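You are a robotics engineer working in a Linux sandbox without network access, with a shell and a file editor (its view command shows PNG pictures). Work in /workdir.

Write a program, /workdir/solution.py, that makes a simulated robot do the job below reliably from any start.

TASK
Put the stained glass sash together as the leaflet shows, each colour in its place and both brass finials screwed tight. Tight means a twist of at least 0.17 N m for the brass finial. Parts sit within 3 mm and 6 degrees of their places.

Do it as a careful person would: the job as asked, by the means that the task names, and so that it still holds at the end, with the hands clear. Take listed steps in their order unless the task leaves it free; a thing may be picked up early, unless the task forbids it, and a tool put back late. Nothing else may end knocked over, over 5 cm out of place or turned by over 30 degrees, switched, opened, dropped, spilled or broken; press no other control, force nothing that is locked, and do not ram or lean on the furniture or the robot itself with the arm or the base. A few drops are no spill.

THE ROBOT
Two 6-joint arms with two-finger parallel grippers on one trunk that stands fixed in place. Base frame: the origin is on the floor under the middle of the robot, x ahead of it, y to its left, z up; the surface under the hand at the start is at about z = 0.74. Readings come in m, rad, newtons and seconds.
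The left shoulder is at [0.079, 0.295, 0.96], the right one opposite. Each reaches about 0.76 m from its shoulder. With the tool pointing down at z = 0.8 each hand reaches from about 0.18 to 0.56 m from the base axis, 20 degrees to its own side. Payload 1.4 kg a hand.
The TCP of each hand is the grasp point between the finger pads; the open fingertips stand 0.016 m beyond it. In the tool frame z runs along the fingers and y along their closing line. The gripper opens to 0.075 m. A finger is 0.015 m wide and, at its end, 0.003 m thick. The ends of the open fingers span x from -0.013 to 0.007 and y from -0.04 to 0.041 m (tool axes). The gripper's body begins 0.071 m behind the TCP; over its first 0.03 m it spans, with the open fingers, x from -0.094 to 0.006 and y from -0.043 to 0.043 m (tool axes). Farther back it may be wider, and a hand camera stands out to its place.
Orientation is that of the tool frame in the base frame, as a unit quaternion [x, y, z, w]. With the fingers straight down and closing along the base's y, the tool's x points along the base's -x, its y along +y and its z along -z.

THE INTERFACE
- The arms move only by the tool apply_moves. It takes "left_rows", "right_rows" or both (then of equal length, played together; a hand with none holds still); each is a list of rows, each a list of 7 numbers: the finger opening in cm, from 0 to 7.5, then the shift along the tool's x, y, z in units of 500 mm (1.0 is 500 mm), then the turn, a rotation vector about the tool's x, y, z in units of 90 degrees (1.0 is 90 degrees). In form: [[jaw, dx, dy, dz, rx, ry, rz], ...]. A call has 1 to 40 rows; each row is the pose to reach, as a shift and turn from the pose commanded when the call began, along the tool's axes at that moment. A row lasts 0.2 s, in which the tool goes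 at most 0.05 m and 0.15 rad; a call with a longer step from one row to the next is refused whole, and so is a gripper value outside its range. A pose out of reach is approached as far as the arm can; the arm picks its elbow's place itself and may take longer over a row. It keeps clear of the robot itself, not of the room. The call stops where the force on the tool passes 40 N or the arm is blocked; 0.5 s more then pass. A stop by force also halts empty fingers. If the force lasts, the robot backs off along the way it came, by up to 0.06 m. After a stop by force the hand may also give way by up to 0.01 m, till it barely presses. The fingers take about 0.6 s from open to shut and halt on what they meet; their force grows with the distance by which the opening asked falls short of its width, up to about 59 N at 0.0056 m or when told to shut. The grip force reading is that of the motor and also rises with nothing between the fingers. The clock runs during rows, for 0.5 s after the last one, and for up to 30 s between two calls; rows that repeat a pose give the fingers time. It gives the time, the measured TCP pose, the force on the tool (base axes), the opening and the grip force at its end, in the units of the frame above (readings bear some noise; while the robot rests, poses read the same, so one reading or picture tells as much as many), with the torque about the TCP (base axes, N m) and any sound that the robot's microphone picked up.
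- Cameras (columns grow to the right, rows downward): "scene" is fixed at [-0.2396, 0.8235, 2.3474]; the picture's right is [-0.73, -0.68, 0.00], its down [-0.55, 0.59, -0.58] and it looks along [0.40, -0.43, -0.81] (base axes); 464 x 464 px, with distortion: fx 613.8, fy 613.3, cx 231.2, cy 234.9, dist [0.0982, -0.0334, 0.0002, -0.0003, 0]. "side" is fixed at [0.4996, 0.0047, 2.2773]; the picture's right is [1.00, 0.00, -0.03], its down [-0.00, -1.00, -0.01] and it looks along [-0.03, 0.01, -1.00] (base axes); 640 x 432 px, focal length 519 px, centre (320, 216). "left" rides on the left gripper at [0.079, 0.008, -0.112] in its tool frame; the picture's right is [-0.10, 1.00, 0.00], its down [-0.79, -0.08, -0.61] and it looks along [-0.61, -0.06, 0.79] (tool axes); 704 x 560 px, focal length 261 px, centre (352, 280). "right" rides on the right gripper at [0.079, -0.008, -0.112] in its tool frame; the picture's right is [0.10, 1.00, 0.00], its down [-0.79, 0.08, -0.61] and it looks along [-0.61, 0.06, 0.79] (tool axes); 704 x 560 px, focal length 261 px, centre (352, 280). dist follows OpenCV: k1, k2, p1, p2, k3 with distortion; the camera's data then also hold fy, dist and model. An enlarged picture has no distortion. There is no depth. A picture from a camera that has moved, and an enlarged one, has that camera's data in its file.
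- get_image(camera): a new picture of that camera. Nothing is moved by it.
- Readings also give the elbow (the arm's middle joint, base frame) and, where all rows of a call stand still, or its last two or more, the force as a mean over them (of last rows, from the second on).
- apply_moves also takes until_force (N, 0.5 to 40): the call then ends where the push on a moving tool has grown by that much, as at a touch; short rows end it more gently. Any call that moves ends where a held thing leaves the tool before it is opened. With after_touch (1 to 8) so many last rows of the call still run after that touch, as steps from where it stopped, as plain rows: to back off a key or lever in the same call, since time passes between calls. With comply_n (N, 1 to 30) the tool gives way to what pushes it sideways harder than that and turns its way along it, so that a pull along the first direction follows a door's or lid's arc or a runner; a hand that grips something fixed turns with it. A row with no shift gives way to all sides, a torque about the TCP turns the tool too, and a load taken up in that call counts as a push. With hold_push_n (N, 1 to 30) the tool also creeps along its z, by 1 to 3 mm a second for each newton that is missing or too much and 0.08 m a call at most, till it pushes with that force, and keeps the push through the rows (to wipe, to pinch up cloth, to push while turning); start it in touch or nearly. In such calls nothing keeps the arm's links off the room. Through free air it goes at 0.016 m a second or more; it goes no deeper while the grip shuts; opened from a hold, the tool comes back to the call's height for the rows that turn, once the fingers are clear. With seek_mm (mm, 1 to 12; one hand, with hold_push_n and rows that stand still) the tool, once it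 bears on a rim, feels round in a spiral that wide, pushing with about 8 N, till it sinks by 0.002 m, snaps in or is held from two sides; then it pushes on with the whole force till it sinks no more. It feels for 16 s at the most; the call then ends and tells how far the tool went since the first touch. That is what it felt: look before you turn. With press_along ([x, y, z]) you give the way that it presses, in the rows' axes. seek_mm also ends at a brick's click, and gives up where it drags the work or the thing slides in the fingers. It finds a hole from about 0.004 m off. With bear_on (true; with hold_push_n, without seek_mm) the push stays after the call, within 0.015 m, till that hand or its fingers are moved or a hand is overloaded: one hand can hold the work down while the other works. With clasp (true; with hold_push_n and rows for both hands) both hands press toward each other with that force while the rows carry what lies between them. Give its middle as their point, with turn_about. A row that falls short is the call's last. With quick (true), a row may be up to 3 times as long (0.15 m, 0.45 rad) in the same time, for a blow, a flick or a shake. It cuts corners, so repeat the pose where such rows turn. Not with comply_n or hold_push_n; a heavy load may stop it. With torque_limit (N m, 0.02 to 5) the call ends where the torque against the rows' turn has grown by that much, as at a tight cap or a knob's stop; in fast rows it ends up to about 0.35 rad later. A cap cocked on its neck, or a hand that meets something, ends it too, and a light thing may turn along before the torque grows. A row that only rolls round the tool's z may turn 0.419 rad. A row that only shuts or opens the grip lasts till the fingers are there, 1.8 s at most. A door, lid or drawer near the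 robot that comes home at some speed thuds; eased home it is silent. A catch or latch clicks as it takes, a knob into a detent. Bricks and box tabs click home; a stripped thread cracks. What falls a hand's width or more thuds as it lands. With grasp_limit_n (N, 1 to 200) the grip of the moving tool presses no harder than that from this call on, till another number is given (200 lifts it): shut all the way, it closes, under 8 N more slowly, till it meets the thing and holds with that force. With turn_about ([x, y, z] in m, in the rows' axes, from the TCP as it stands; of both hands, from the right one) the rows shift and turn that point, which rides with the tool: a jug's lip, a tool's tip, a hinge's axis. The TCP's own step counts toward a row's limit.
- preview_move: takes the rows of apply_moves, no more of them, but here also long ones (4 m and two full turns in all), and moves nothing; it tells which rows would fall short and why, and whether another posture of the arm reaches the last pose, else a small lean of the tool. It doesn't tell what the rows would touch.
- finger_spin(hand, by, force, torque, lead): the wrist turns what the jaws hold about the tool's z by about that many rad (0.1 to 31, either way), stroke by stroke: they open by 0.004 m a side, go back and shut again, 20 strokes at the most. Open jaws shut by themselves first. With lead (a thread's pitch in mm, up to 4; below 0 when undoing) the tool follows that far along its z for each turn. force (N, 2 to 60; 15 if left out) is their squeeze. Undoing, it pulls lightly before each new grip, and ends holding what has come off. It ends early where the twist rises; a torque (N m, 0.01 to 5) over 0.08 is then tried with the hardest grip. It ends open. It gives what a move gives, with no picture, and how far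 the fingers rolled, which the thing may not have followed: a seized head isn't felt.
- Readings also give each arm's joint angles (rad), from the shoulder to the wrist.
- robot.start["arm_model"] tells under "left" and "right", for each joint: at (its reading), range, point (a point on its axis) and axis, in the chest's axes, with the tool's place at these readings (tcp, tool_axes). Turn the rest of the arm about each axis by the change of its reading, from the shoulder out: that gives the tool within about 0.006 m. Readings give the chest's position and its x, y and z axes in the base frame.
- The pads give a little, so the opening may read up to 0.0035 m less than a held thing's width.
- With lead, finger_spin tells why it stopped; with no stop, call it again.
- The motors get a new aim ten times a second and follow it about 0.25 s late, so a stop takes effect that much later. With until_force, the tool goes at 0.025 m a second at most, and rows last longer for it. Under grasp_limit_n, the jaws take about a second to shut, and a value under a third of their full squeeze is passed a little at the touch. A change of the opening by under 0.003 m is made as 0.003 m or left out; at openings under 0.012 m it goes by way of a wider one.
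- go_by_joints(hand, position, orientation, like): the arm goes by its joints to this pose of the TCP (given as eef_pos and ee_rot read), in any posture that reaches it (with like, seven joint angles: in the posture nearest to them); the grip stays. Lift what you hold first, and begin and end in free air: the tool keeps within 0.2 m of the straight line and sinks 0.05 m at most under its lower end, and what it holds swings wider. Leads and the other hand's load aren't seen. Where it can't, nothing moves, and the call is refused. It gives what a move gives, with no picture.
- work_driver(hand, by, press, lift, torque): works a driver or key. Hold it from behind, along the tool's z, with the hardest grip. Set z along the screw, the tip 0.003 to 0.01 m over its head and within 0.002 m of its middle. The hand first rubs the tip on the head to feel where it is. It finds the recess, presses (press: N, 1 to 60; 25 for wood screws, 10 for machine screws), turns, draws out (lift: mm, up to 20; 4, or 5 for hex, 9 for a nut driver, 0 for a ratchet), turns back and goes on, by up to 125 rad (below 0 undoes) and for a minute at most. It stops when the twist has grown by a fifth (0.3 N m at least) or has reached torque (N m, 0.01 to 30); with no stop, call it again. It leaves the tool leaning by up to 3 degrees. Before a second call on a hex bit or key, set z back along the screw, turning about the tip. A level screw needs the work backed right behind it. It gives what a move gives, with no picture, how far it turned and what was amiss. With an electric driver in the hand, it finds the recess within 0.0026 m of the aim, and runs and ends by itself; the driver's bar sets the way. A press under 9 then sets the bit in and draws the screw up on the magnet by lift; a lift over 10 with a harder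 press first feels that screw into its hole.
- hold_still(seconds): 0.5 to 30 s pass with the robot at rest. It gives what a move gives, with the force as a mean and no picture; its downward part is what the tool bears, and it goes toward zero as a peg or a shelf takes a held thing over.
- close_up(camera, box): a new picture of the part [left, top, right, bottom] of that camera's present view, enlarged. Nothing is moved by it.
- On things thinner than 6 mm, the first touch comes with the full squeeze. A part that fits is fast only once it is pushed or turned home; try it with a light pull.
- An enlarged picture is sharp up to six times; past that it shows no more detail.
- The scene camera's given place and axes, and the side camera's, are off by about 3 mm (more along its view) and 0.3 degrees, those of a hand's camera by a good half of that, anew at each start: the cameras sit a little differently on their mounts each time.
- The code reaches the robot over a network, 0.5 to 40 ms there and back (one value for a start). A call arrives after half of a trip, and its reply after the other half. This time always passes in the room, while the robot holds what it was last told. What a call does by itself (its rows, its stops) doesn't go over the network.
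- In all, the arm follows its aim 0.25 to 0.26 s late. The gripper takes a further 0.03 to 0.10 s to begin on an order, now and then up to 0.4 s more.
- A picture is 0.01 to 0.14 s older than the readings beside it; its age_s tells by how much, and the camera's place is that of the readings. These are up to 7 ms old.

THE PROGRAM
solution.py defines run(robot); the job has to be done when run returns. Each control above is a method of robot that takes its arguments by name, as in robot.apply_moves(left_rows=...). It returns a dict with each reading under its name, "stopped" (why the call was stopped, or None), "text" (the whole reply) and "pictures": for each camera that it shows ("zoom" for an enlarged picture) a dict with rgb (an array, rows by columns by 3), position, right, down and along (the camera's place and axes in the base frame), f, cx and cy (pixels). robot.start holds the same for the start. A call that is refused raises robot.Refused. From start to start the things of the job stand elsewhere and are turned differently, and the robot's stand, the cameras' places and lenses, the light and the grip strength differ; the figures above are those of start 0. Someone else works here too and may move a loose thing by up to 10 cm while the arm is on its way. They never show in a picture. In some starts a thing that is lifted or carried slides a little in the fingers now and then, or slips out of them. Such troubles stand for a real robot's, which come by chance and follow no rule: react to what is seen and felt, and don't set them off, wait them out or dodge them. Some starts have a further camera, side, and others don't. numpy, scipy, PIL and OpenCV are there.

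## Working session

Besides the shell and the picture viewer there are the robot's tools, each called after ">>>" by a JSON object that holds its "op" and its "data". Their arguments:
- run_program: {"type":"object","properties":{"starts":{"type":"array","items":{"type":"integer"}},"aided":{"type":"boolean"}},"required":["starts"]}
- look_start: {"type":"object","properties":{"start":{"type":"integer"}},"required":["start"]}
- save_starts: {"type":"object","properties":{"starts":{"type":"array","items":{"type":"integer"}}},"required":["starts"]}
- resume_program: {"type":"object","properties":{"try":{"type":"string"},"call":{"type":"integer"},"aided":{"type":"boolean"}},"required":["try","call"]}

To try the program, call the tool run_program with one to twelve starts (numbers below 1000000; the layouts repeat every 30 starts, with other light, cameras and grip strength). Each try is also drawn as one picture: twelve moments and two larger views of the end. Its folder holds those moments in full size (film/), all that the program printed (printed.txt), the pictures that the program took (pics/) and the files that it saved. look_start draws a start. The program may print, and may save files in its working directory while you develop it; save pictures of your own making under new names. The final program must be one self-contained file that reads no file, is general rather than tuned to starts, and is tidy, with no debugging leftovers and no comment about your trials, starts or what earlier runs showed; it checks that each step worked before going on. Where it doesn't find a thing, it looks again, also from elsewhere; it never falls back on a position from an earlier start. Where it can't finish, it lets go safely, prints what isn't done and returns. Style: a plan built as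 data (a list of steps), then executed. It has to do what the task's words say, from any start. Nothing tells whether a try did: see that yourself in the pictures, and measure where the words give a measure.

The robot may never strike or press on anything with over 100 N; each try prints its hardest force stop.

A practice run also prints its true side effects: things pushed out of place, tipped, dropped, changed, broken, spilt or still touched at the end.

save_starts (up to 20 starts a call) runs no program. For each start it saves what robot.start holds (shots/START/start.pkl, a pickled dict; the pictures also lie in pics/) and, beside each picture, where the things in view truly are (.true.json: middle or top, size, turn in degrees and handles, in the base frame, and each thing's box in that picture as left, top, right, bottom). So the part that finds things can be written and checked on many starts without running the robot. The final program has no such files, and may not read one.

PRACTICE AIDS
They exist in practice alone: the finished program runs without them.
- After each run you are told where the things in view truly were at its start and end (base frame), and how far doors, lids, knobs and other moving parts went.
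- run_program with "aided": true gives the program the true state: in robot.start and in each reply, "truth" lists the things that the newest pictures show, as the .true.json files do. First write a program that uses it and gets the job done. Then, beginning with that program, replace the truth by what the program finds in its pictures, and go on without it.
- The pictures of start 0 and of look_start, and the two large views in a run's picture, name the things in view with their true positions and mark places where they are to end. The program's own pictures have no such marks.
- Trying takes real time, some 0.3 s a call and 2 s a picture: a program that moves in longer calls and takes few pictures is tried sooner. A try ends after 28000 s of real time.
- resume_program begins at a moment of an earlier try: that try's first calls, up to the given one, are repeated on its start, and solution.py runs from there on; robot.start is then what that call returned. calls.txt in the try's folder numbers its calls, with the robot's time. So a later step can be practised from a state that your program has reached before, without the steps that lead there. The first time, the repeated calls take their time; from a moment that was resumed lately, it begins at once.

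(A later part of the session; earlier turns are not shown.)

```bash
cd /workdir; ls; wc -l src/*.py; cat dev/build.sh; cat src/f_search.py
```

```text
__pycache__
bak_src_0345
bak_src_0630
bak_src_0830
bak_src_0930
bak_src_1145
dev
pics
runs
scratch
shots
solution.py
src
start0
   156 src/a_geometry.py
   174 src/b_shapes.py
   243 src/c_model.py
   224 src/d_arm.py
   189 src/e_scene.py
   205 src/f_search.py
    90 src/g_grasps.py
   175 src/h_hands.py
   470 src/i_plan.py
   117 src/j_survey.py
   280 src/k_work.py
   185 src/l_main.py
  2508 total
#!/bin/sh
# usage: build.sh [extra files]  -> solution.py
cd /workdir; if [ $# -eq 0 ]; then cat src/[a-z]_*.py > solution.py; else cat src/[a-z]_*.py dev/devlib.py "$@" > solution.py; fi; python -m py_compile solution.py


# ---------------------------------------------------------------------------------------------------------------------
# Searching. Pixels are sorted by their hue, as log(red / green) and log(blue / green) less those of the table; a group of
# parts is then tried at many poses against the pixels that no known body explains.

HUES = np.array([[TABLE, 0, 0], [TABLE, 0.08, -0.07], [PAPER, 0.22, -0.14], [PAPER, 0.34, -0.27], [WOOD, 0.52, -0.46],
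                 [WOOD, 0.66, -0.62], [BRASS, 0.18, -0.4], [BRASS, 0.22, -0.6], [BRASS, 0.38, -0.66], [BRASS, 0.5, -0.98],
                 [YELLOW, 0.53, -1.35], [RED, 1.35, -0.2], [GREEN, -0.6, -0.65], [BLUE, -0.15, 0.45]])
FINIAL_LYING = shift([-7.5 * MM, 0, 12.3 * MM]) @ turn(Y, np.pi / 2)
FINIAL_NOSE_DOWN = shift([-6.9 * MM, 0, 17 * MM]) @ turn(Y, 113 * DEG)
RESTS = {"finial": [FINIAL_LYING, FINIAL_NOSE_DOWN, np.eye(4)],
         "cross bar": [np.eye(4), shift([0, 7 * MM, 10 * MM]) @ turn(X, np.pi / 2)],
         "head rail": [np.eye(4), shift([0, 10 * MM, 15 * MM]) @ turn(X, np.pi / 2)],
         "upright": [shift([-85 * MM, 0, 10 * MM]) @ turn(Y, np.pi / 2), shift([0, 85 * MM, 12 * MM]) @ turn(X, np.pi / 2)],
         **{colour + " pane": [shift([0, 32 * MM, 2 * MM]) @ turn(X, np.pi / 2)] for colour in GLASS}}
CONTENTS = {"rack": [("blue pane", shift([0, k * RACK_PITCH * MM, 6 * MM])) for k in (-1, 0, 1)],
            "block": [("upright", shift([0, s * 35 * MM, 6 * MM])) for s in (-1, 1)]}
SPOTS = grid(np.arange(0.1, 1.2, 0.01), np.arange(-1, 1, 0.01), [TABLE_Z]).reshape(110, 200, 3)


def rest_of(kind, T):
    """The way of lying or standing that is nearest to a pose."""
    rest = max(RESTS.get(kind, [np.eye(4)]), key=lambda rest: abs(rest[2, :3] @ T[2, :3]))
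    return turn(X, np.pi * (rest[2, :3] @ T[2, :3] < 0)) @ rest


def at_rest(kind, T):
    """The pose in which a body comes to rest on the table when it is let go at T."""
    rest = rest_of(kind, T)
    T = T @ inverse(rest)
    yaw = np.arctan2(T[1, 0] - T[0, 1], T[0, 0] + T[1, 1])
    T = shift([*T[:2, 3], 0]) @ turn(Z, yaw % np.pi if kind == "frame" else yaw) @ rest
    return shift((TABLE_Z - apply(T, SHAPES[kind].vertices)[:, 2].min()) * Z) @ T


def log_colours(view):
    logs = np.log(cv2.blur(view.rgb, (3, 3)) + np.float32(8))
    return logs - logs[..., [1]] * [1, 0, 1]


def at_points(view, image, points, outside):
    """What an image of a view holds at points of the room."""
    pixels, depths = view.project(points)
    column, row = np.moveaxis(np.clip(np.rint(pixels), 0, view.size - 1).astype(int), -1, 0)
    return np.where(view.shows(pixels, depths), image[row, column], outside)


def table_colour(view):
    points = grid(np.arange(0.3, 0.6, 0.01), np.arange(-0.5, 0.5, 0.01), [TABLE_Z])
    colours = np.column_stack([at_points(view, channel, points, np.nan) for channel in np.moveaxis(log_colours(view), -1, 0)])
    colours = colours[~np.isnan(colours[:, 0])]
    return np.median(colours[np.argsort(colours[:, 0] - colours[:, 2])[:len(colours) // 2]], axis=0)


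def materials_in(view):
    """The material of each pixel. What is grey and dark may be the robot, and so may hide anything."""
    colours = log_colours(view) - view.camera.table_colour
    labels = HUES[cdist(colours[..., ::2].reshape(-1, 2), HUES[:, 1:]).argmin(axis=1), 0].astype(np.uint8).reshape(colours.shape[:2])
    return np.where((labels == PAPER) & (colours[..., 1] < 0.15), np.uint8(UNKNOWN), labels)


def silhouette(view, parts):
    """The pixels that some solids, each with its pose, cover."""
    covered = np.zeros(view.size[::-1], np.uint8)
    for solids, T in parts:
        for hull in solids.hulls:
            pixels, depths = view.project(apply(T, hull.points))
            if depths.min() > 0.03:
                cv2.fillConvexPoly(covered, cv2.convexHull(np.rint(pixels).astype(np.int32)), 1)
    return covered


def unexplained(view, labels, scene):
    """The materials of the pixels, with those of the known parts blanked out; glass before a wooden part stays."""
    poses, size = scene.poses(scene.all("leaflet")), 2 * int(view.f / 130) + 1
    for wooden, kept in ((True, [TABLE, *GLASS.values()]), (False, [TABLE])):
        covered = silhouette(view, [(body.shape.rough, T) for body, T in poses.items() if (body.shape.material == WOOD) == wooden])
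        labels = np.where((cv2.dilate(covered, np.ones((size, size))) > 0) & ~np.isin(labels, kept), np.uint8(UNKNOWN), labels)
    return labels


def stray_patch(scene, view, labels, material):
    """The pixels of the largest patch of a material that shows over the table where no known body has it."""
    marks = unexplained(view, labels, scene) == material
    marks &= silhouette(view, [(stand.shape, stand.pose()) for stand in scene.all("leaflet")]) == 0
    pixels = np.argwhere(marks)[:, ::-1]
    rays, eye = view.rays(pixels), view.camera.pose()[:3, 3]
    marks[marks] = scene.inside_table(eye + rays * (TABLE_Z - eye[2]) / np.minimum(rays[:, 2:], -1e-6)) > 0.01
    _, pieces, sizes, _ = cv2.connectedComponentsWithStats(cv2.morphologyEx(np.uint8(marks), cv2.MORPH_CLOSE, np.ones((5, 5))))
    return np.argwhere(pieces == 1 + np.argmax([*sizes[1:, -1], 0]))[:, ::-1]


def box_hits(poses, box, origin, rays):
    """Where each ray enters a box at each of many poses, as a multiple of the ray; infinite where it misses."""
    t = np.float32(box[[0, -1], None, None] - apply(inverse(poses), [origin])).swapaxes(2, 3) / np.float32(rays @ poses[:, :3, :3]).swapaxes(1, 2)
    enter, leave = np.minimum(*t).max(axis=1), np.maximum(*t).min(axis=1)
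    return np.where(enter < leave, enter, np.inf)


def covering_poses(scene, view, labels, shape, random):
    """For a part that may stand or lean anyhow: a few poses, bred from random ones, in which it would cover a stray patch
    of its material and little else, lie low, and not pass through anything."""
    def scores(poses):
        points = apply(poses, np.vstack([shape.skin, shape.inner]) - shape.centre)
        overlap = -np.minimum(gaps(points, 0, standing), points[..., 2].min(axis=1) - TABLE_Z).clip(max=0)
        covered = box_hits(poses, shape.box - shape.centre, eye, rays) < depths
        return covered @ evidence / np.sum(evidence > 0) - 40 * overlap - 2 * poses[:, 2, 3]

    patch, eye, standing = stray_patch(scene, view, labels, shape.material), view.camera.pose()[:3, 3], scene.poses()
    if len(patch) < 100:
        return []
    border = 0.3 * np.ptp(patch, axis=0).max() + 10
    pixels = grid(*np.linspace(*np.clip([patch.min(axis=0) - border, patch.max(axis=0) + border], 0, view.size - 1), 44).T)
    rays, seen = view.rays(pixels), labels[tuple(np.rint(pixels).astype(int).T[::-1])]
    depths, known = scene.cast(view.camera, rays)
    evidence = np.select([seen == UNKNOWN, seen == shape.material], [0.0, known != shape.material], -1.0)
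    if not np.any(evidence > 0):
        return []
    sights = view.rays(patch.mean(axis=0) + random.normal(size=(3000, 2)) * patch.std(axis=0) / 2)
    poses = shift(eye + sights * (TABLE_Z + random.uniform(0, 0.07, (3000, 1)) - eye[2]) / sights[:, 2:])
    poses[:, :3, :3] = Rotation.from_quat(random.normal(size=(3000, 4))).as_matrix()
    for spread in np.geomspace(0.012, 0.001, 14):
        poses = poses[np.argsort(-scores(poses))]
        marks = np.column_stack([poses[:, :3, 3], shape.radius * np.abs(poses[:, :3, :3]).reshape(-1, 9)])
        best = poses[np.sort(np.unique(np.round(marks / (0.008 + spread)), axis=0, return_index=True)[1])[:40]]
        poses, noise = np.tile(best, (12, 1, 1)), spread * random.normal(size=(2, 12 * len(best), 3)) * random.uniform(size=(12 * len(best), 1))
        poses[len(best):, :3, 3] += noise[0, len(best):]
        poses[len(best):, :3, :3] = Rotation.from_rotvec(1.5 * noise[1, len(best):] / shape.radius).as_matrix() @ poses[len(best):, :3, :3]
    return best[:3] @ shift(-shape.centre)


def largest_patch(marks):
    """The spots of SPOTS that make up the largest solid patch of the marked ones."""
    _, pieces, sizes, _ = cv2.connectedComponentsWithStats(cv2.morphologyEx(np.uint8(marks), cv2.MORPH_OPEN, np.ones((4, 4))))
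    return SPOTS[pieces == 1 + np.argmax([*sizes[1:, -1], 0])]


class Template:
    """Points in a body at rest and in those it carries, which should show their materials, and points round it, which shouldn't."""

    def __init__(self, group, rest):
        self.group, self.rest, self.material = group, rest, group[0].shape.material
        parts = [(body.shape, rest @ inverse(group[0].pose()) @ body.pose()) for body in group]
        self.inner = [(shape.material, apply(T, shape.inner)) for shape, T in parts]
        self.corners = np.vstack([apply(T, shape.box) for shape, T in parts])
        foot = bounding_box(self.corners[:8])[[0, 2, 6, 4]] * [1, 1, 0]
        self.radius = np.linalg.norm(np.ptp(foot, axis=0)) / 2
        foot += np.sign(foot - foot.mean(axis=0)) * 0.014
        self.ring = np.vstack([along(a, b, self.radius / 3) for a, b in zip(foot, np.roll(foot, 1, axis=0))])

    def scores(self, view, maps, spots, yaws):
        """How well the pixels bear out each pose, by spot and yaw; 1 at best."""
        def mean(material, points):
            turned = apply(turn(Z, yaws), points)
            return np.vstack([at_points(view, maps[material], some[:, None, None] + turned, 0).mean(axis=-1)
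                              for some in np.array_split(spots, 1 + len(spots) * turned.size // 1000000)])

        inside = np.mean([mean(material, points) for material, points in self.inner], axis=0)
        return (inside - 0.7 * mean(PAPER, self.ring)) * np.minimum(1, mean(TABLE, self.ring) / 0.4)

    def search(self, scene, view, labels):
        """The best few poses on the table, each with its score."""
        labels = unexplained(view, labels, scene)
        maps = {TABLE: labels == TABLE, PAPER: np.isin(labels, (self.material, PAPER))}
        for material, _ in self.inner:
            matching = np.isin(labels, [BRASS, *GLASS.values()] if material in GLASS.values() else material)
            maps[material] = cv2.GaussianBlur(np.where(matching, 1, -1.0 * np.isin(labels, (TABLE, PAPER))), (0, 0), 1)
        step, size = max(self.radius / 14, 4 * MM), int(view.f * self.radius) | 1
        spots, yaws = grid(np.arange(0.15, 0.95, step), np.arange(-0.8, 0.8, step), [TABLE_Z]), np.arange(0, 2 * np.pi, step / self.radius)
        near = np.min([cv2.dilate(np.uint8(maps[material] > 0.3), np.ones((size, size))) for material in (self.material, TABLE)], axis=0)
        spots = spots[(at_points(view, near, spots + 0.01 * Z, 0) > 0) & (scene.inside_table(spots) > self.radius ** 2 * 2)]
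        spots = spots[gaps(spots[:, None], 0, {stand: stand.pose() for stand in scene.all("leaflet")}) > 6 * MM]
        scores = self.scores(view, maps, spots, yaws) if len(spots) else np.zeros(1)
        found = []
        while len(found) < 4 and scores.max() > 0.1:
            k, j = np.unravel_index(scores.argmax(), scores.shape)
            fine_spots, fine_yaws = spots[k] + step / 3 * grid(range(-3, 4), range(-3, 4), [0]), yaws[j] + np.linspace(-1, 1, 7) * step / self.radius
            fine = self.scores(view, maps, fine_spots, fine_yaws)
            best = np.unravel_index(fine.argmax(), fine.shape)
            found.append((fine[best], shift(fine_spots[best[0]]) @ turn(Z, fine_yaws[best[1]])))
            scores[np.linalg.norm(spots - spots[k], axis=1) < max(0.025, self.radius / 4)] = 0
        return found

    def refined(self, scene, view, labels, T):
        """For a small part in a close view, the pose near T whose silhouette covers most of what isn't table."""
        labels = unexplained(view, labels, scene)
        evidence = np.select([labels == self.material, labels == TABLE], [1, -1], 0.1).astype(np.float32)
        shape, best = self.group[0].shape, (0, T)
        for P in T @ turn(Z, np.arange(0, 360, 10) * DEG):
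            drawn = silhouette(view, [(shape, P @ self.rest)])
            x, y, w, h = cv2.boundingRect(drawn)
            if drawn.any():
                _, score, _, (left, top) = cv2.minMaxLoc(cv2.matchTemplate(evidence, np.float32(drawn[y:y + h, x:x + w]), cv2.TM_CCORR))
                rays = view.rays(view.project(P[None, :3, 3])[0] + [[0, 0], [left - x, top - y]])
                way = np.diff(rays / rays[:, 2:] * (TABLE_Z - view.camera.pose()[2, 3]), axis=0)[0]
                if score > best[0] and np.linalg.norm(way) < 0.03:
                    best = score, shift(way) @ P
        return best[1]


def glass_of(view, labels, T):
    """The kind of the pane that stands at T."""
    seen = at_points(view, labels, apply(T, grid(np.linspace(-0.03, 0.03, 15), [0], np.linspace(0.04, 0.06, 6))), UNKNOWN)
    return max(GLASS, key=lambda colour: np.sum(seen == GLASS[colour])) + " pane"
```

```bash
cd /workdir; cat src/j_survey.py
```

```text
# ---------------------------------------------------------------------------------------------------------------------
# Finding the things on the table.

THINGS = ["frame", "rack", "rack", "block", "head rail"] + 3 * ["cross bar"] + 2 * ["finial"]
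LOOKOUTS = np.array([[0.1, -0.3, 1.7, 1.5, np.pi / 2, 0], [0.6, 0, 1.45, 1.5, np.pi / 2, 0], [-0.1, 0.45, 1, 1.5, np.pi / 2, -0.5],
                     [-0.75, 0.3, 1.1, 1.5, np.pi / 2, -0.9], [0.9, 0.4, 1.05, 1.5, np.pi / 2, -0.5],
                     [-0.3, 0.5, 0.95, 1.5, np.pi / 2, 0.6], [0.3, 0.5, 0.95, 1.5, np.pi / 2, 0.4],
                     [-0.35, 0.05, 1.35, 1.5, np.pi / 2, -0.2]])
LIKELY, PROVEN = 0.35, 0.38


class Surveyor(Hands):
    def __init__(self, robot):
        super().__init__(robot)
        self.groups, self.missing, self.marks, self.random = [], [], [], np.random.default_rng(0)
        for kind in THINGS:
            base = Body(self.scene.filter, kind, None, np.eye(4), doubt(0, 0))
            self.groups.append([base] + [Body(self.scene.filter, name, base, local, doubt([1, 0.4, 0.2], [1.2, 0.4, 1]))
                                         for name, local in CONTENTS.get(kind, [])])
        self.blank, self.lookouts = self.scene.save(), LOOKOUTS

    def lose(self, body):
        """Takes a body out of the scene, with all that it carries, to be searched for."""
        group = [body] + [other for other in self.scene.bodies if other.carrier is body]
        self.scene.bodies = [other for other in self.scene.bodies if other not in group]
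        self.missing.append(group)

    def overview(self, arm):
        """A whole view from a hand's camera, fitted to the known bodies, and the materials of its pixels; None if it doesn't fit."""
        view, before = self.picture(arm.camera), self.scene.save()
        if arm.camera.table_colour is None:
            arm.camera.table_colour = table_colour(view)
        supports = fit(self.scene, [view], self.scene.bodies)
        if supports and np.median(list(supports.values())) < PROVEN:
            self.scene.restore(before)
            return view, None
        labels = materials_in(view)
        self.marks.append(at_points(view, labels, SPOTS, UNKNOWN))
        trusted = np.array(self.marks[min(2, len(self.marks) // 3):])
        self.scene.table = ConvexHull(largest_patch((trusted == TABLE).any(axis=0))[:, :2]).equations
        return view, labels

    def prove(self, template, view, T, fallen):
        """Looks closely at a likely pose, and adds the group to the scene, lying as fits best, if its edges are there."""
        def tried(guess, sigma):
            base.put(None, guess, sigma)
            base.jog(60, 12)
            for pane in group[1:] if kind == "rack" else []:
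                pane.kind = glass_of(close, labels, pane.pose())
            scene.bodies += group
            supports = fit(scene, [view, close], group, within=min(0.012, template.radius / 12))
            result = min(supports.get(base, 0), np.mean([supports.get(body, 0) for body in group])), scene.save()
            scene.restore(before)
            return result

        scene, group, base, kind, before = self.scene, template.group, template.group[0], template.group[0].kind, self.scene.save()
        if not in_sight(scene, view, apply(T, np.vstack([points for _, points in template.inner]))):
            return False
        close = self.picture(view.camera, apply(T, template.corners))
        labels, rests = materials_in(close), RESTS[kind] if fallen and kind in RESTS else [template.rest]
        if template.radius < 0.05:
            guesses = [at_rest(kind, Template(group, rest).refined(scene, close, labels, T) @ rest) for rest in rests]
        else:
            guesses = [at_rest(kind, T @ turn(Z, yaw) @ template.rest) for yaw in (0, np.pi)[:1 + (kind == "upright")]]
        results = [tried(guess, doubt(0, 0)) for guess in guesses]
        if fallen and kind in RESTS and max(share for share, _ in results) < PROVEN + 0.1:
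            results += [tried(T, doubt(8, 6)) for guess in guesses for T in leaning(kind, guess, view.camera.pose()[:3, 3])]
        share, after = max(results, key=lambda result: result[0])
        if share > PROVEN:
            scene.restore(after)
        if share > PROVEN and kind == "finial":
            with contextlib.suppress(Lost):
                self.locate([base], [view.camera.carrier])
        return share > PROVEN

    def look_for_missing(self, arm, fallen):
        """Searches a hand's view for what is missing; what has fallen may lie in any way."""
        view, labels = self.overview(arm)
        absent = set()
        for group in list(self.missing) if labels is not None else []:
            kind = group[0].kind
            for rest in RESTS.get(kind, [np.eye(4)])[:None if fallen else 1] if kind not in absent else []:
                template = Template(group, rest)
                found = template.search(self.scene, view, labels) if template.radius > 0.05 or self.scene.bodies else []
                if any(score > LIKELY and self.prove(template, view, T, fallen) for score, T in found):
                    self.missing.remove(group)
                    break
            else:
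                absent.add(kind)

    def look_round(self, least, fallen):
        """Looks from one place after another till nothing is missing."""
        for number, (posture, arm) in enumerate(itertools.product(self.lookouts, self.arms)):
            if number >= least and not self.missing:
                return
            self.travel(arm, posture)
            self.look_for_missing(arm, fallen)
        if self.missing:
            self.lookouts = LOOKOUTS + self.random.uniform(-1, 1, LOOKOUTS.shape) * [0.2, 0.05, 0.1, 0, 0.15, 0.5]
            raise Trouble("not found: " + ", ".join(group[0].kind for group in self.missing))

    def survey(self):
        """Finds the table, the things on it and the leaflet's stand, which hides a patch of the table."""
        self.scene.restore(self.blank)
        self.missing, self.marks, self.scene.table = list(self.groups), [], None
        self.look_round(8, False)
        marks = np.array(self.marks[2:])
        patch = largest_patch((marks == PAPER).any(axis=0) & (marks != TABLE).all(axis=0) & (self.scene.inside_table(SPOTS) > 0))
        if len(patch) > 50:
            hull = ConvexHull(patch[:, :2])
            front = np.argmin(np.ptp(patch[hull.simplices, 1], axis=1) * hull.equations[:, 0])
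            yaw = np.arctan2(hull.equations[front, 0], -hull.equations[front, 1])
            T = shift(patch[hull.simplices[front, 0]]) @ turn(Z, yaw)
            x, y, _ = apply(inverse(T), patch).T
            self.scene.add("leaflet", None, T @ shift((x[y < 0.04].min() + x[y < 0.04].max()) / 2 * X), doubt(0, 0))
```

```bash
cd /workdir; cat src/a_geometry.py src/b_shapes.py
```

```text
"""Assembles the stained glass sash.

The program keeps a model of the table top, with the pose of every part, of both hands and of the cameras in one
Kalman filter. Pictures correct the model by fitting the parts' edges; all moves are planned in the model.
"""
import contextlib
import itertools
from collections import namedtuple

import cv2
import numpy as np
from scipy.linalg import block_diag
from scipy.spatial import ConvexHull
from scipy.spatial.distance import cdist
from scipy.spatial.transform import Rotation

# ---------------------------------------------------------------------------------------------------------------------
# Geometry. Lengths are in metres, angles in radians; a pose is a 4 x 4 matrix, a twist a shift and a rotation vector.

MM, DEG = 0.001, np.pi / 180
X, Y, Z = np.eye(3)
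TABLE_Z = 0.74


class Trouble(Exception):
    """A step did not work out."""


def unit(v):
    return v / np.maximum(np.linalg.norm(v, axis=-1, keepdims=True), 1e-12)


def skew(v):
    return np.array([[0, -v[2], v[1]], [v[2], 0, -v[0]], [-v[1], v[0], 0]])


def shift(v):
    """The pose (or poses) that only shifts by v."""
    v = np.asarray(v, float)
    T = np.zeros(v.shape[:-1] + (4, 4)) + np.eye(4)
    T[..., :3, 3] = v
    return T


def turn(axis, angle):
    """The pose (or poses) that only turns about a unit axis."""
    angle = np.asarray(angle, float)[..., None, None]
    K = np.zeros((4, 4))
    K[:3, :3] = skew(axis)
    return np.eye(4) + np.sin(angle) * K + (1 - np.cos(angle)) * (K @ K)


def pose(position, rotation):
    T = shift(position)
    T[:3, :3] = rotation.as_matrix()
    return T


def inverse(T):
    out = np.zeros_like(T)
    out[..., :3, :3] = np.swapaxes(T[..., :3, :3], -1, -2)
    out[..., :3, 3] = -np.einsum("...ji,...j->...i", T[..., :3, :3], T[..., :3, 3])
    out[..., 3, 3] = 1
    return out


def apply(T, points):
    """Points (n x 3) carried by a pose, or by each of many poses."""
    return np.asarray(points, float) @ np.swapaxes(T[..., :3, :3], -1, -2) + T[..., None, :3, 3]


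def as_pose(twist):
    return pose(twist[:3], Rotation.from_rotvec(twist[3:]))


def as_twist(T):
    return np.r_[T[:3, 3], Rotation.from_matrix(T[:3, :3]).as_rotvec()]


def adjoint(T):
    """Carries a twist from the axes of T to the outer axes."""
    R = T[:3, :3]
    return np.block([[R, skew(T[:3, 3]) @ R], [np.zeros((3, 3)), R]])


def between(A, B, count):
    """Poses on the straight way from A (left out) to B."""
    step = as_twist(inverse(A) @ B)
    return np.array([A @ as_pose(step * (k + 1) / count) for k in range(count)])


def grid(*axes):
    return np.array(list(itertools.product(*axes)), float)


# ---------------------------------------------------------------------------------------------------------------------
# Kinematics of the arms, for one set of joint angles or for many at once.

SIDE = {"left": 1.0, "right": -1.0}
JOINT_LOW = np.array([-2.583, -1.536, 0.3, -1.536, 0.035, -2.059])
JOINT_HIGH = np.array([3.019, 2.059, 3.054, 1.536, 3.107, 2.059])
JOINT_ZERO = np.array([0, 0, 0, 0, np.pi / 2, 0])
LINKS = np.array([[0.02, 0, 0], [0, 0, 0.264], [-0.06, 0, 0.245], [0, 0, 0.074], [0, 0, 0], [0.044, 0, 0.1663]])
ARM_MASSES = [(1, LINKS[1] / 2, 1.2), (2, LINKS[2] / 2, 1.0), (3, LINKS[3] / 2, 0.85), (5, [0, 0, 0.066], 0.6)]


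def arm_base(hand):
    return np.array([0.06, 0.3 * SIDE[hand], 0.96])


def joint_axes(hand):
    return np.array([-SIDE[hand] * Z, Y, Y, Y, -SIDE[hand] * X, -SIDE[hand] * Z])


def chain(hand, q):
    """The poses of the six links, each at its joint, and last that of the tool."""
    T, poses = shift(arm_base(hand)), []
    for j, axis in enumerate(joint_axes(hand)):
        poses.append(T @ turn(axis, q[..., j] - JOINT_ZERO[j]))
        T = poses[-1] @ shift(LINKS[j])
    return np.stack(poses + [T], axis=-3)


def joint_twists(hand, links):
    """The twist that a turn of each joint gives the tool (6 x 6, in base axes about the base's origin)."""
    axes = np.einsum("...jab,jb->...ja", links[..., :6, :3, :3], joint_axes(hand))
    return np.swapaxes(np.concatenate([np.cross(links[..., :6, :3, 3], axes), axes], axis=-1), -1, -2)


def joints_for(hand, T):
    """The joint angles, elbow up, that put the tool at T; NaN where T is too far away."""
    side, R = SIDE[hand], T[..., :3, :3]
    wrist = T[..., :3, 3] - R @ LINKS[5] - arm_base(hand)
    heading = np.arctan2(wrist[..., 1], wrist[..., 0])
    R = turn(Z, -heading)[..., :3, :3] @ R
    pitch = np.arctan2(R[..., 0, 2], R[..., 2, 2]) % (2 * np.pi)
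    lean = np.arcsin(np.clip(R[..., 1, 2], -1, 1))
    roll = np.arctan2(R[..., 1, 0], R[..., 1, 1])
    out = np.hypot(wrist[..., 0], wrist[..., 1]) - LINKS[0, 0] - LINKS[3, 2] * np.sin(pitch)
    up = wrist[..., 2] - LINKS[3, 2] * np.cos(pitch)
    upper, fore = np.linalg.norm(LINKS[1:3], axis=1)
    cos = (out ** 2 + up ** 2 - upper ** 2 - fore ** 2) / (2 * upper * fore)
    bend = np.arccos(np.where(np.abs(cos) <= 1, cos, np.nan))
    shoulder = np.arctan2(out, up) - np.arctan2(fore * np.sin(bend), upper + fore * cos)
    elbow = bend + np.arctan2(-LINKS[2, 0], LINKS[2, 2])
    return np.stack([-side * heading, shoulder, elbow, pitch - shoulder - elbow, np.pi / 2 + side * lean, -side * roll], -1)


def gravity_load(hand, links, masses):
    """The torque at each joint from masses, each given as link, centre and kg."""
    axes = np.einsum("...jab,jb->...ja", links[..., :6, :2, :3], joint_axes(hand))
    load = np.zeros(axes.shape[:-1])
    for k, centre, mass in masses:
        lever = apply(links[..., k, :, :], [centre]) - links[..., :6, :3, 3]
        load += (np.arange(6) <= k) * 9.81 * mass * (axes[..., 1] * lever[..., 0] - axes[..., 0] * lever[..., 1])
    return load


# ---------------------------------------------------------------------------------------------------------------------
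# The shapes of the parts. Their sizes are given in mm; each stands on its own origin, with its length along x.

TABLE, WOOD, BRASS, RED, GREEN, BLUE, YELLOW, PAPER, STEEL, HOLE, UNKNOWN = range(11)
COLOURS = np.array([[85, 115, 138], [155, 100, 58], [170, 130, 40], [170, 30, 30], [20, 125, 60], [30, 60, 160],
                    [205, 145, 15], [205, 195, 182], [140, 140, 140], [35, 22, 12], [0, 0, 0]], float)
GLASS = {"red": RED, "green": GREEN, "blue": BLUE, "yellow": YELLOW}
RAIL_TOP, STILE_TOP, STUD_TOP, STUD_X, MORTISE_X, BAY_X, RACK_PITCH = 26, 163, 195, 136, 43.7, 87.4, 60


class Solids:
    """A union of convex solids, each given by its corners."""

    def __init__(self, clouds):
        self.hulls = [ConvexHull(cloud) for cloud in clouds]
        planes = [np.unique(np.round(hull.equations, 7) + 0.0, axis=0) for hull in self.hulls]
        self.planes, self.firsts = np.vstack(planes), np.cumsum([0] + [len(p) for p in planes[:-1]])

    def distance(self, points):
        """How far each point lies outside, at least; below zero it lies inside."""
        heights = points @ self.planes[:, :3].T + self.planes[:, 3]
        return np.maximum.reduceat(heights, self.firsts, axis=1).min(axis=1)

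    def hits(self, origin, rays):
        """Where each ray first enters, as a multiple of the ray; infinite where it misses."""
        slope = rays @ self.planes[:, :3].T
        t = -(self.planes[:, :3] @ origin + self.planes[:, 3]) / np.where(np.abs(slope) < 1e-12, 1e-12, slope)
        enter = np.maximum.reduceat(np.where(slope <= -1e-12, t, -np.inf), self.firsts, axis=1)
        leave = np.minimum.reduceat(np.where(slope > -1e-12, t, np.inf), self.firsts, axis=1)
        return np.where((enter < leave) & (leave > 0), enter, np.inf).min(axis=1)

    def edges(self):
        """Each edge as its two ends, the normals of its two faces and the number of its solid."""
        for k, hull in enumerate(self.hulls):
            for face, (corners, beside) in enumerate(zip(hull.simplices, hull.neighbors)):
                for opposite, other in enumerate(beside):
                    n1, n2 = hull.equations[[face, other], :3]
                    if other > face and n1 @ n2 < 0.99999:
                        yield (*hull.points[np.delete(corners, opposite)], n1, n2, k)


def along(a, b, spacing):
    count = max(1, int(np.linalg.norm(b - a) / spacing))
    return a + (np.arange(count)[:, None] + 0.5) / count * (b - a)


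class Shape(Solids):
    """A part: its solids, a rough hull to keep clear of, and points along the edges that can show in a picture."""

    def __init__(self, material, solids, steel=(), holes=(), doubt=0.08, spacing=1.5):
        clouds = [np.asarray(cloud) * MM for cloud in (*solids, *steel)]
        super().__init__(clouds)
        self.material, self.doubt, self.spacing = material, doubt * MM, spacing * MM
        self.rough = Solids([cloud if len(cloud) <= 8 else bounding_box(cloud) for cloud in clouds])
        self.vertices = np.vstack(clouds)
        self.box = bounding_box(self.vertices)
        self.centre, self.radius = self.box.mean(axis=0), np.linalg.norm(np.ptp(self.box, axis=0)) / 2
        inner = np.random.default_rng(0).uniform(self.box[0], self.box[-1], (4000, 3))
        self.inner = inner[self.distance(inner) < 0][:int(30 + 400 * self.radius)]
        self.skin = np.vstack([[a, *along(a, b, 8 * MM), b] for a, b, *_ in self.rough.edges()])
        self.skin = self.skin[np.unique(np.round(self.skin / (3 * MM)), axis=0, return_index=True)[1]]
        edges = [(a, b, n1, n2, material if k < len(solids) else STEEL) for a, b, n1, n2, k in self.edges()]
        for rim in holes:
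            face = unit(np.cross(rim[1] - rim[0], rim[2] - rim[1]))
            edges += [(a, b, face, np.cross(face, unit(b - a)), HOLE) for a, b in zip(rim * MM, np.roll(rim, -1, axis=0) * MM)]
        rows = np.array([[*point, *unit(b - a), *n1, *n2, kind, number] for number, (a, b, n1, n2, kind) in enumerate(edges)
                         for point in along(a, b, self.spacing)])
        rows = rows[(rows[:, 12] == HOLE) | self.is_crease(rows[:, :3], rows[:, 3:6], rows[:, 6:9])]
        self.points, self.tangents, self.normals1, self.normals2 = (rows[:, i:i + 3] for i in (0, 3, 6, 9))
        self.materials, self.edge_numbers = rows[:, 12:].astype(int).T
        self.rounded = np.sum(self.normals1 * self.normals2, axis=1) > 0.85

    def is_crease(self, points, tangents, normals):
        """Tells the true edges from those that lie inside the part, or flat in one of its faces."""
        across = np.cross(tangents, normals)
        inside = sum(self.distance(points + 0.2 * MM * (np.cos(a) * normals + np.sin(a) * across)) < 0
                     for a in (np.arange(32) + 0.5) * np.pi / 16)
        return (inside != 16) & (inside < 29)


def bounding_box(points):
    return grid(*zip(points.min(axis=0), points.max(axis=0)))


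def span(width, middle=0.0):
    return middle - width / 2, middle + width / 2


def lathe(profile, x=0.0, sides=16):
    return np.array([[x + r * np.cos(a), r * np.sin(a), z] for r, z in profile for a in np.arange(sides) * 2 * np.pi / sides])


def prism(xs, section):
    return np.array([[x, y, z] for x in xs for y, z in section])


def slab(length, width, height, radius):
    """A board with rounded edges."""
    ball = lathe([(radius * np.cos(a), radius * np.sin(a)) for a in np.arange(-90, 91, 30) * DEG], sides=8)
    return np.vstack([ball + c for c in grid(span(length - 2 * radius), span(width - 2 * radius), (radius, height - radius))])


def cheeks(xs, foot, top):
    """The two walls of a groove for the glass, with its wider mouth at the top."""
    return [prism(xs, [(s * 2.5, foot), (s * 12, foot), (s * 12, top), (s * 4.5, top), (s * 2.5, top - 3.3)]) for s in (-1, 1)]


def make_shapes():
    frame = [slab(326, 70, 8, 3.5), grid(span(306), span(40), (8, RAIL_TOP))]
    upright = [grid(span(10), span(16), (0, 17)), grid(span(10), span(24), (17, 154)),
               lathe([(4.3, 154), (4.3, 159), (1.6, 164)])]
    cross_bar = [grid(span(65.7), span(6.7), (3.3, 10.7)), grid(span(76), span(4), span(7.2, 7))]
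    rack = [slab(90, 170, 6, 2.9)]
    for s in (-1, 1):
        frame += [grid((s * 126.1, s * 148), span(24), (RAIL_TOP, STILE_TOP)), *cheeks((s * 121.1, s * 126.1), RAIL_TOP, STILE_TOP)]
        upright += cheeks((s * 5, s * 10), 17, 154)
        cross_bar.append(prism(span(65.7), [(s * y, z) for y, z in ((10, 0), (10, 14), (4.7, 14), (3.35, 10.7), (3.35, 3.3), (4.7, 0))]))
        rack += [grid(span(89.6), span(7.1, k * RACK_PITCH + s * 6.35), (6, 19.5)) for k in (-1, 0, 1)]
    studs = [lathe([(3, STILE_TOP), (3, STUD_TOP - 1), (2, STUD_TOP)], s * STUD_X, 12) for s in (-1, 1)]
    mortises = [grid(span(10.4, s * MORTISE_X), span(16.5), [RAIL_TOP])[[0, 2, 3, 1]] for s in (-1, 1)]
    sockets = [grid(span(11), span(17, s * 35), [22.7])[[0, 2, 3, 1]] for s in (-1, 1)]
    bores = [lathe([(r, 20)], s * x) for s in (-1, 1) for r, x in ((3.5, STUD_X), (4.5, MORTISE_X))]
    finial = [lathe([(12.5, 0), (12.5, 14.4)], sides=24), lathe([(12.4, 14.4), (9.7, 20.8), (3.75, 25.6)], sides=24),
              lathe([(3.75, 25.6), (1, 32)], sides=12)]
    leaflet = [prism(span(420), [(0, 0), (3, 0), (148, 274), (151, 274)]), grid(span(420), (0, 200), (0, 2))]
    return {"frame": Shape(WOOD, frame, studs, mortises), "upright": Shape(WOOD, upright), "cross bar": Shape(WOOD, cross_bar),
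            "head rail": Shape(WOOD, [grid(span(306), span(30), (0, 20))], holes=bores),
            "finial": Shape(BRASS, finial, holes=[lathe([(4.2, 0)])[::-1]], doubt=0.2), "rack": Shape(WOOD, rack, spacing=3),
            "block": Shape(WOOD, [slab(60, 130, 6, 2.9), grid(span(60), span(130), (6, 22.7))], holes=sockets, doubt=0.2, spacing=3),
            "leaflet": Shape(PAPER, leaflet, spacing=20),
            **{name + " pane": Shape(glass, [grid(span(76), span(4), (0, 64))]) for name, glass in GLASS.items()}}


SHAPES = make_shapes()

# The robot as balls (x, y, z, radius). A finger is a wedge: straight on the camera's side, slanted on the other.
FINGER_Z = [-58, -51, -46, -37, -21, 0, 16]
FINGER_BACK, FINGER_THICKNESS, FINGER_FRONT = [-97, -97, -80, -60, -40, -19, -5], [38, 36, 32, 26, 18, 10, 3], 8


def finger_balls():
    balls = []
    for z in (14.5, 11, 7, 2, -4, -12, -21, -31, -42):
        radius, back = np.interp(z, FINGER_Z, FINGER_THICKNESS) / 2, np.interp(z, FINGER_Z, FINGER_BACK)
        xs = np.linspace(back + 1.3 * radius, FINGER_FRONT - radius, int((FINGER_FRONT - back) / radius / 1.3))
        balls += [[x, radius, z, radius] for x in xs]
    for z in np.arange(10, -52, -5):
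        balls += [[np.interp(z, FINGER_Z, FINGER_BACK) + 2, 1.5, z, 1.5], [FINGER_FRONT - 1.5, 1.5, z, 1.5]]
    return np.array(balls + [[x, y, -58, 9] for x in np.linspace(-92, 0, 7) for y in (9, 29)]) * MM


FINGER_BALLS = finger_balls()
HAND_BALLS = np.vstack([grid(np.linspace(-88, -3, 5), (-31, -10, 10, 31), [-75], [16]), grid([-44], [0], (-110, -140), [36]),
                        [[-80, 0, -100, 20]]]) * MM
CAMERA_BALLS = np.vstack([grid(np.arange(-5, 70, 14), [0], [-122], [9]), [[88, 0, -122, 23]]]) * MM
ARM_BALLS = {1: grid([0], [0], np.linspace(53, 264, 5), [50]) * MM,
             2: np.vstack([[-30, 0, 0, 45], grid([-60], [0], np.linspace(30, 245, 7), [38])]) * MM,
             3: np.array([[0, 0, 37, 40], [0, 0, 74, 40], [-45, 0, 40, 30], [-70, 0, 72, 45], [-76, 0, 98, 27]]) * MM}
SHUT_HAND = np.vstack([FINGER_BALLS, FINGER_BALLS * [1, -1, 1, 1], HAND_BALLS, CAMERA_BALLS])
SPREAD = np.outer(np.sign(SHUT_HAND[:, 1]) * (np.arange(len(SHUT_HAND)) < 2 * len(FINGER_BALLS)), [0, 0.5, 0, 0])
COARSE = np.flatnonzero((SHUT_HAND[:, 3] > 8 * MM) | (SHUT_HAND[:, 2] > 0.012))


def hand_balls(opening):
    """The balls of a hand in the tool's axes, for one opening or for many."""
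    return SHUT_HAND + np.multiply.outer(opening, SPREAD)


def arm_balls(links):
    """The centres and radii of the balls that make up an arm without its hand."""
    centres = [apply(links[..., k, :, :], balls[:, :3]) for k, balls in ARM_BALLS.items()]
    return np.concatenate(centres, axis=-2), np.concatenate([balls[:, 3] for balls in ARM_BALLS.values()])
```

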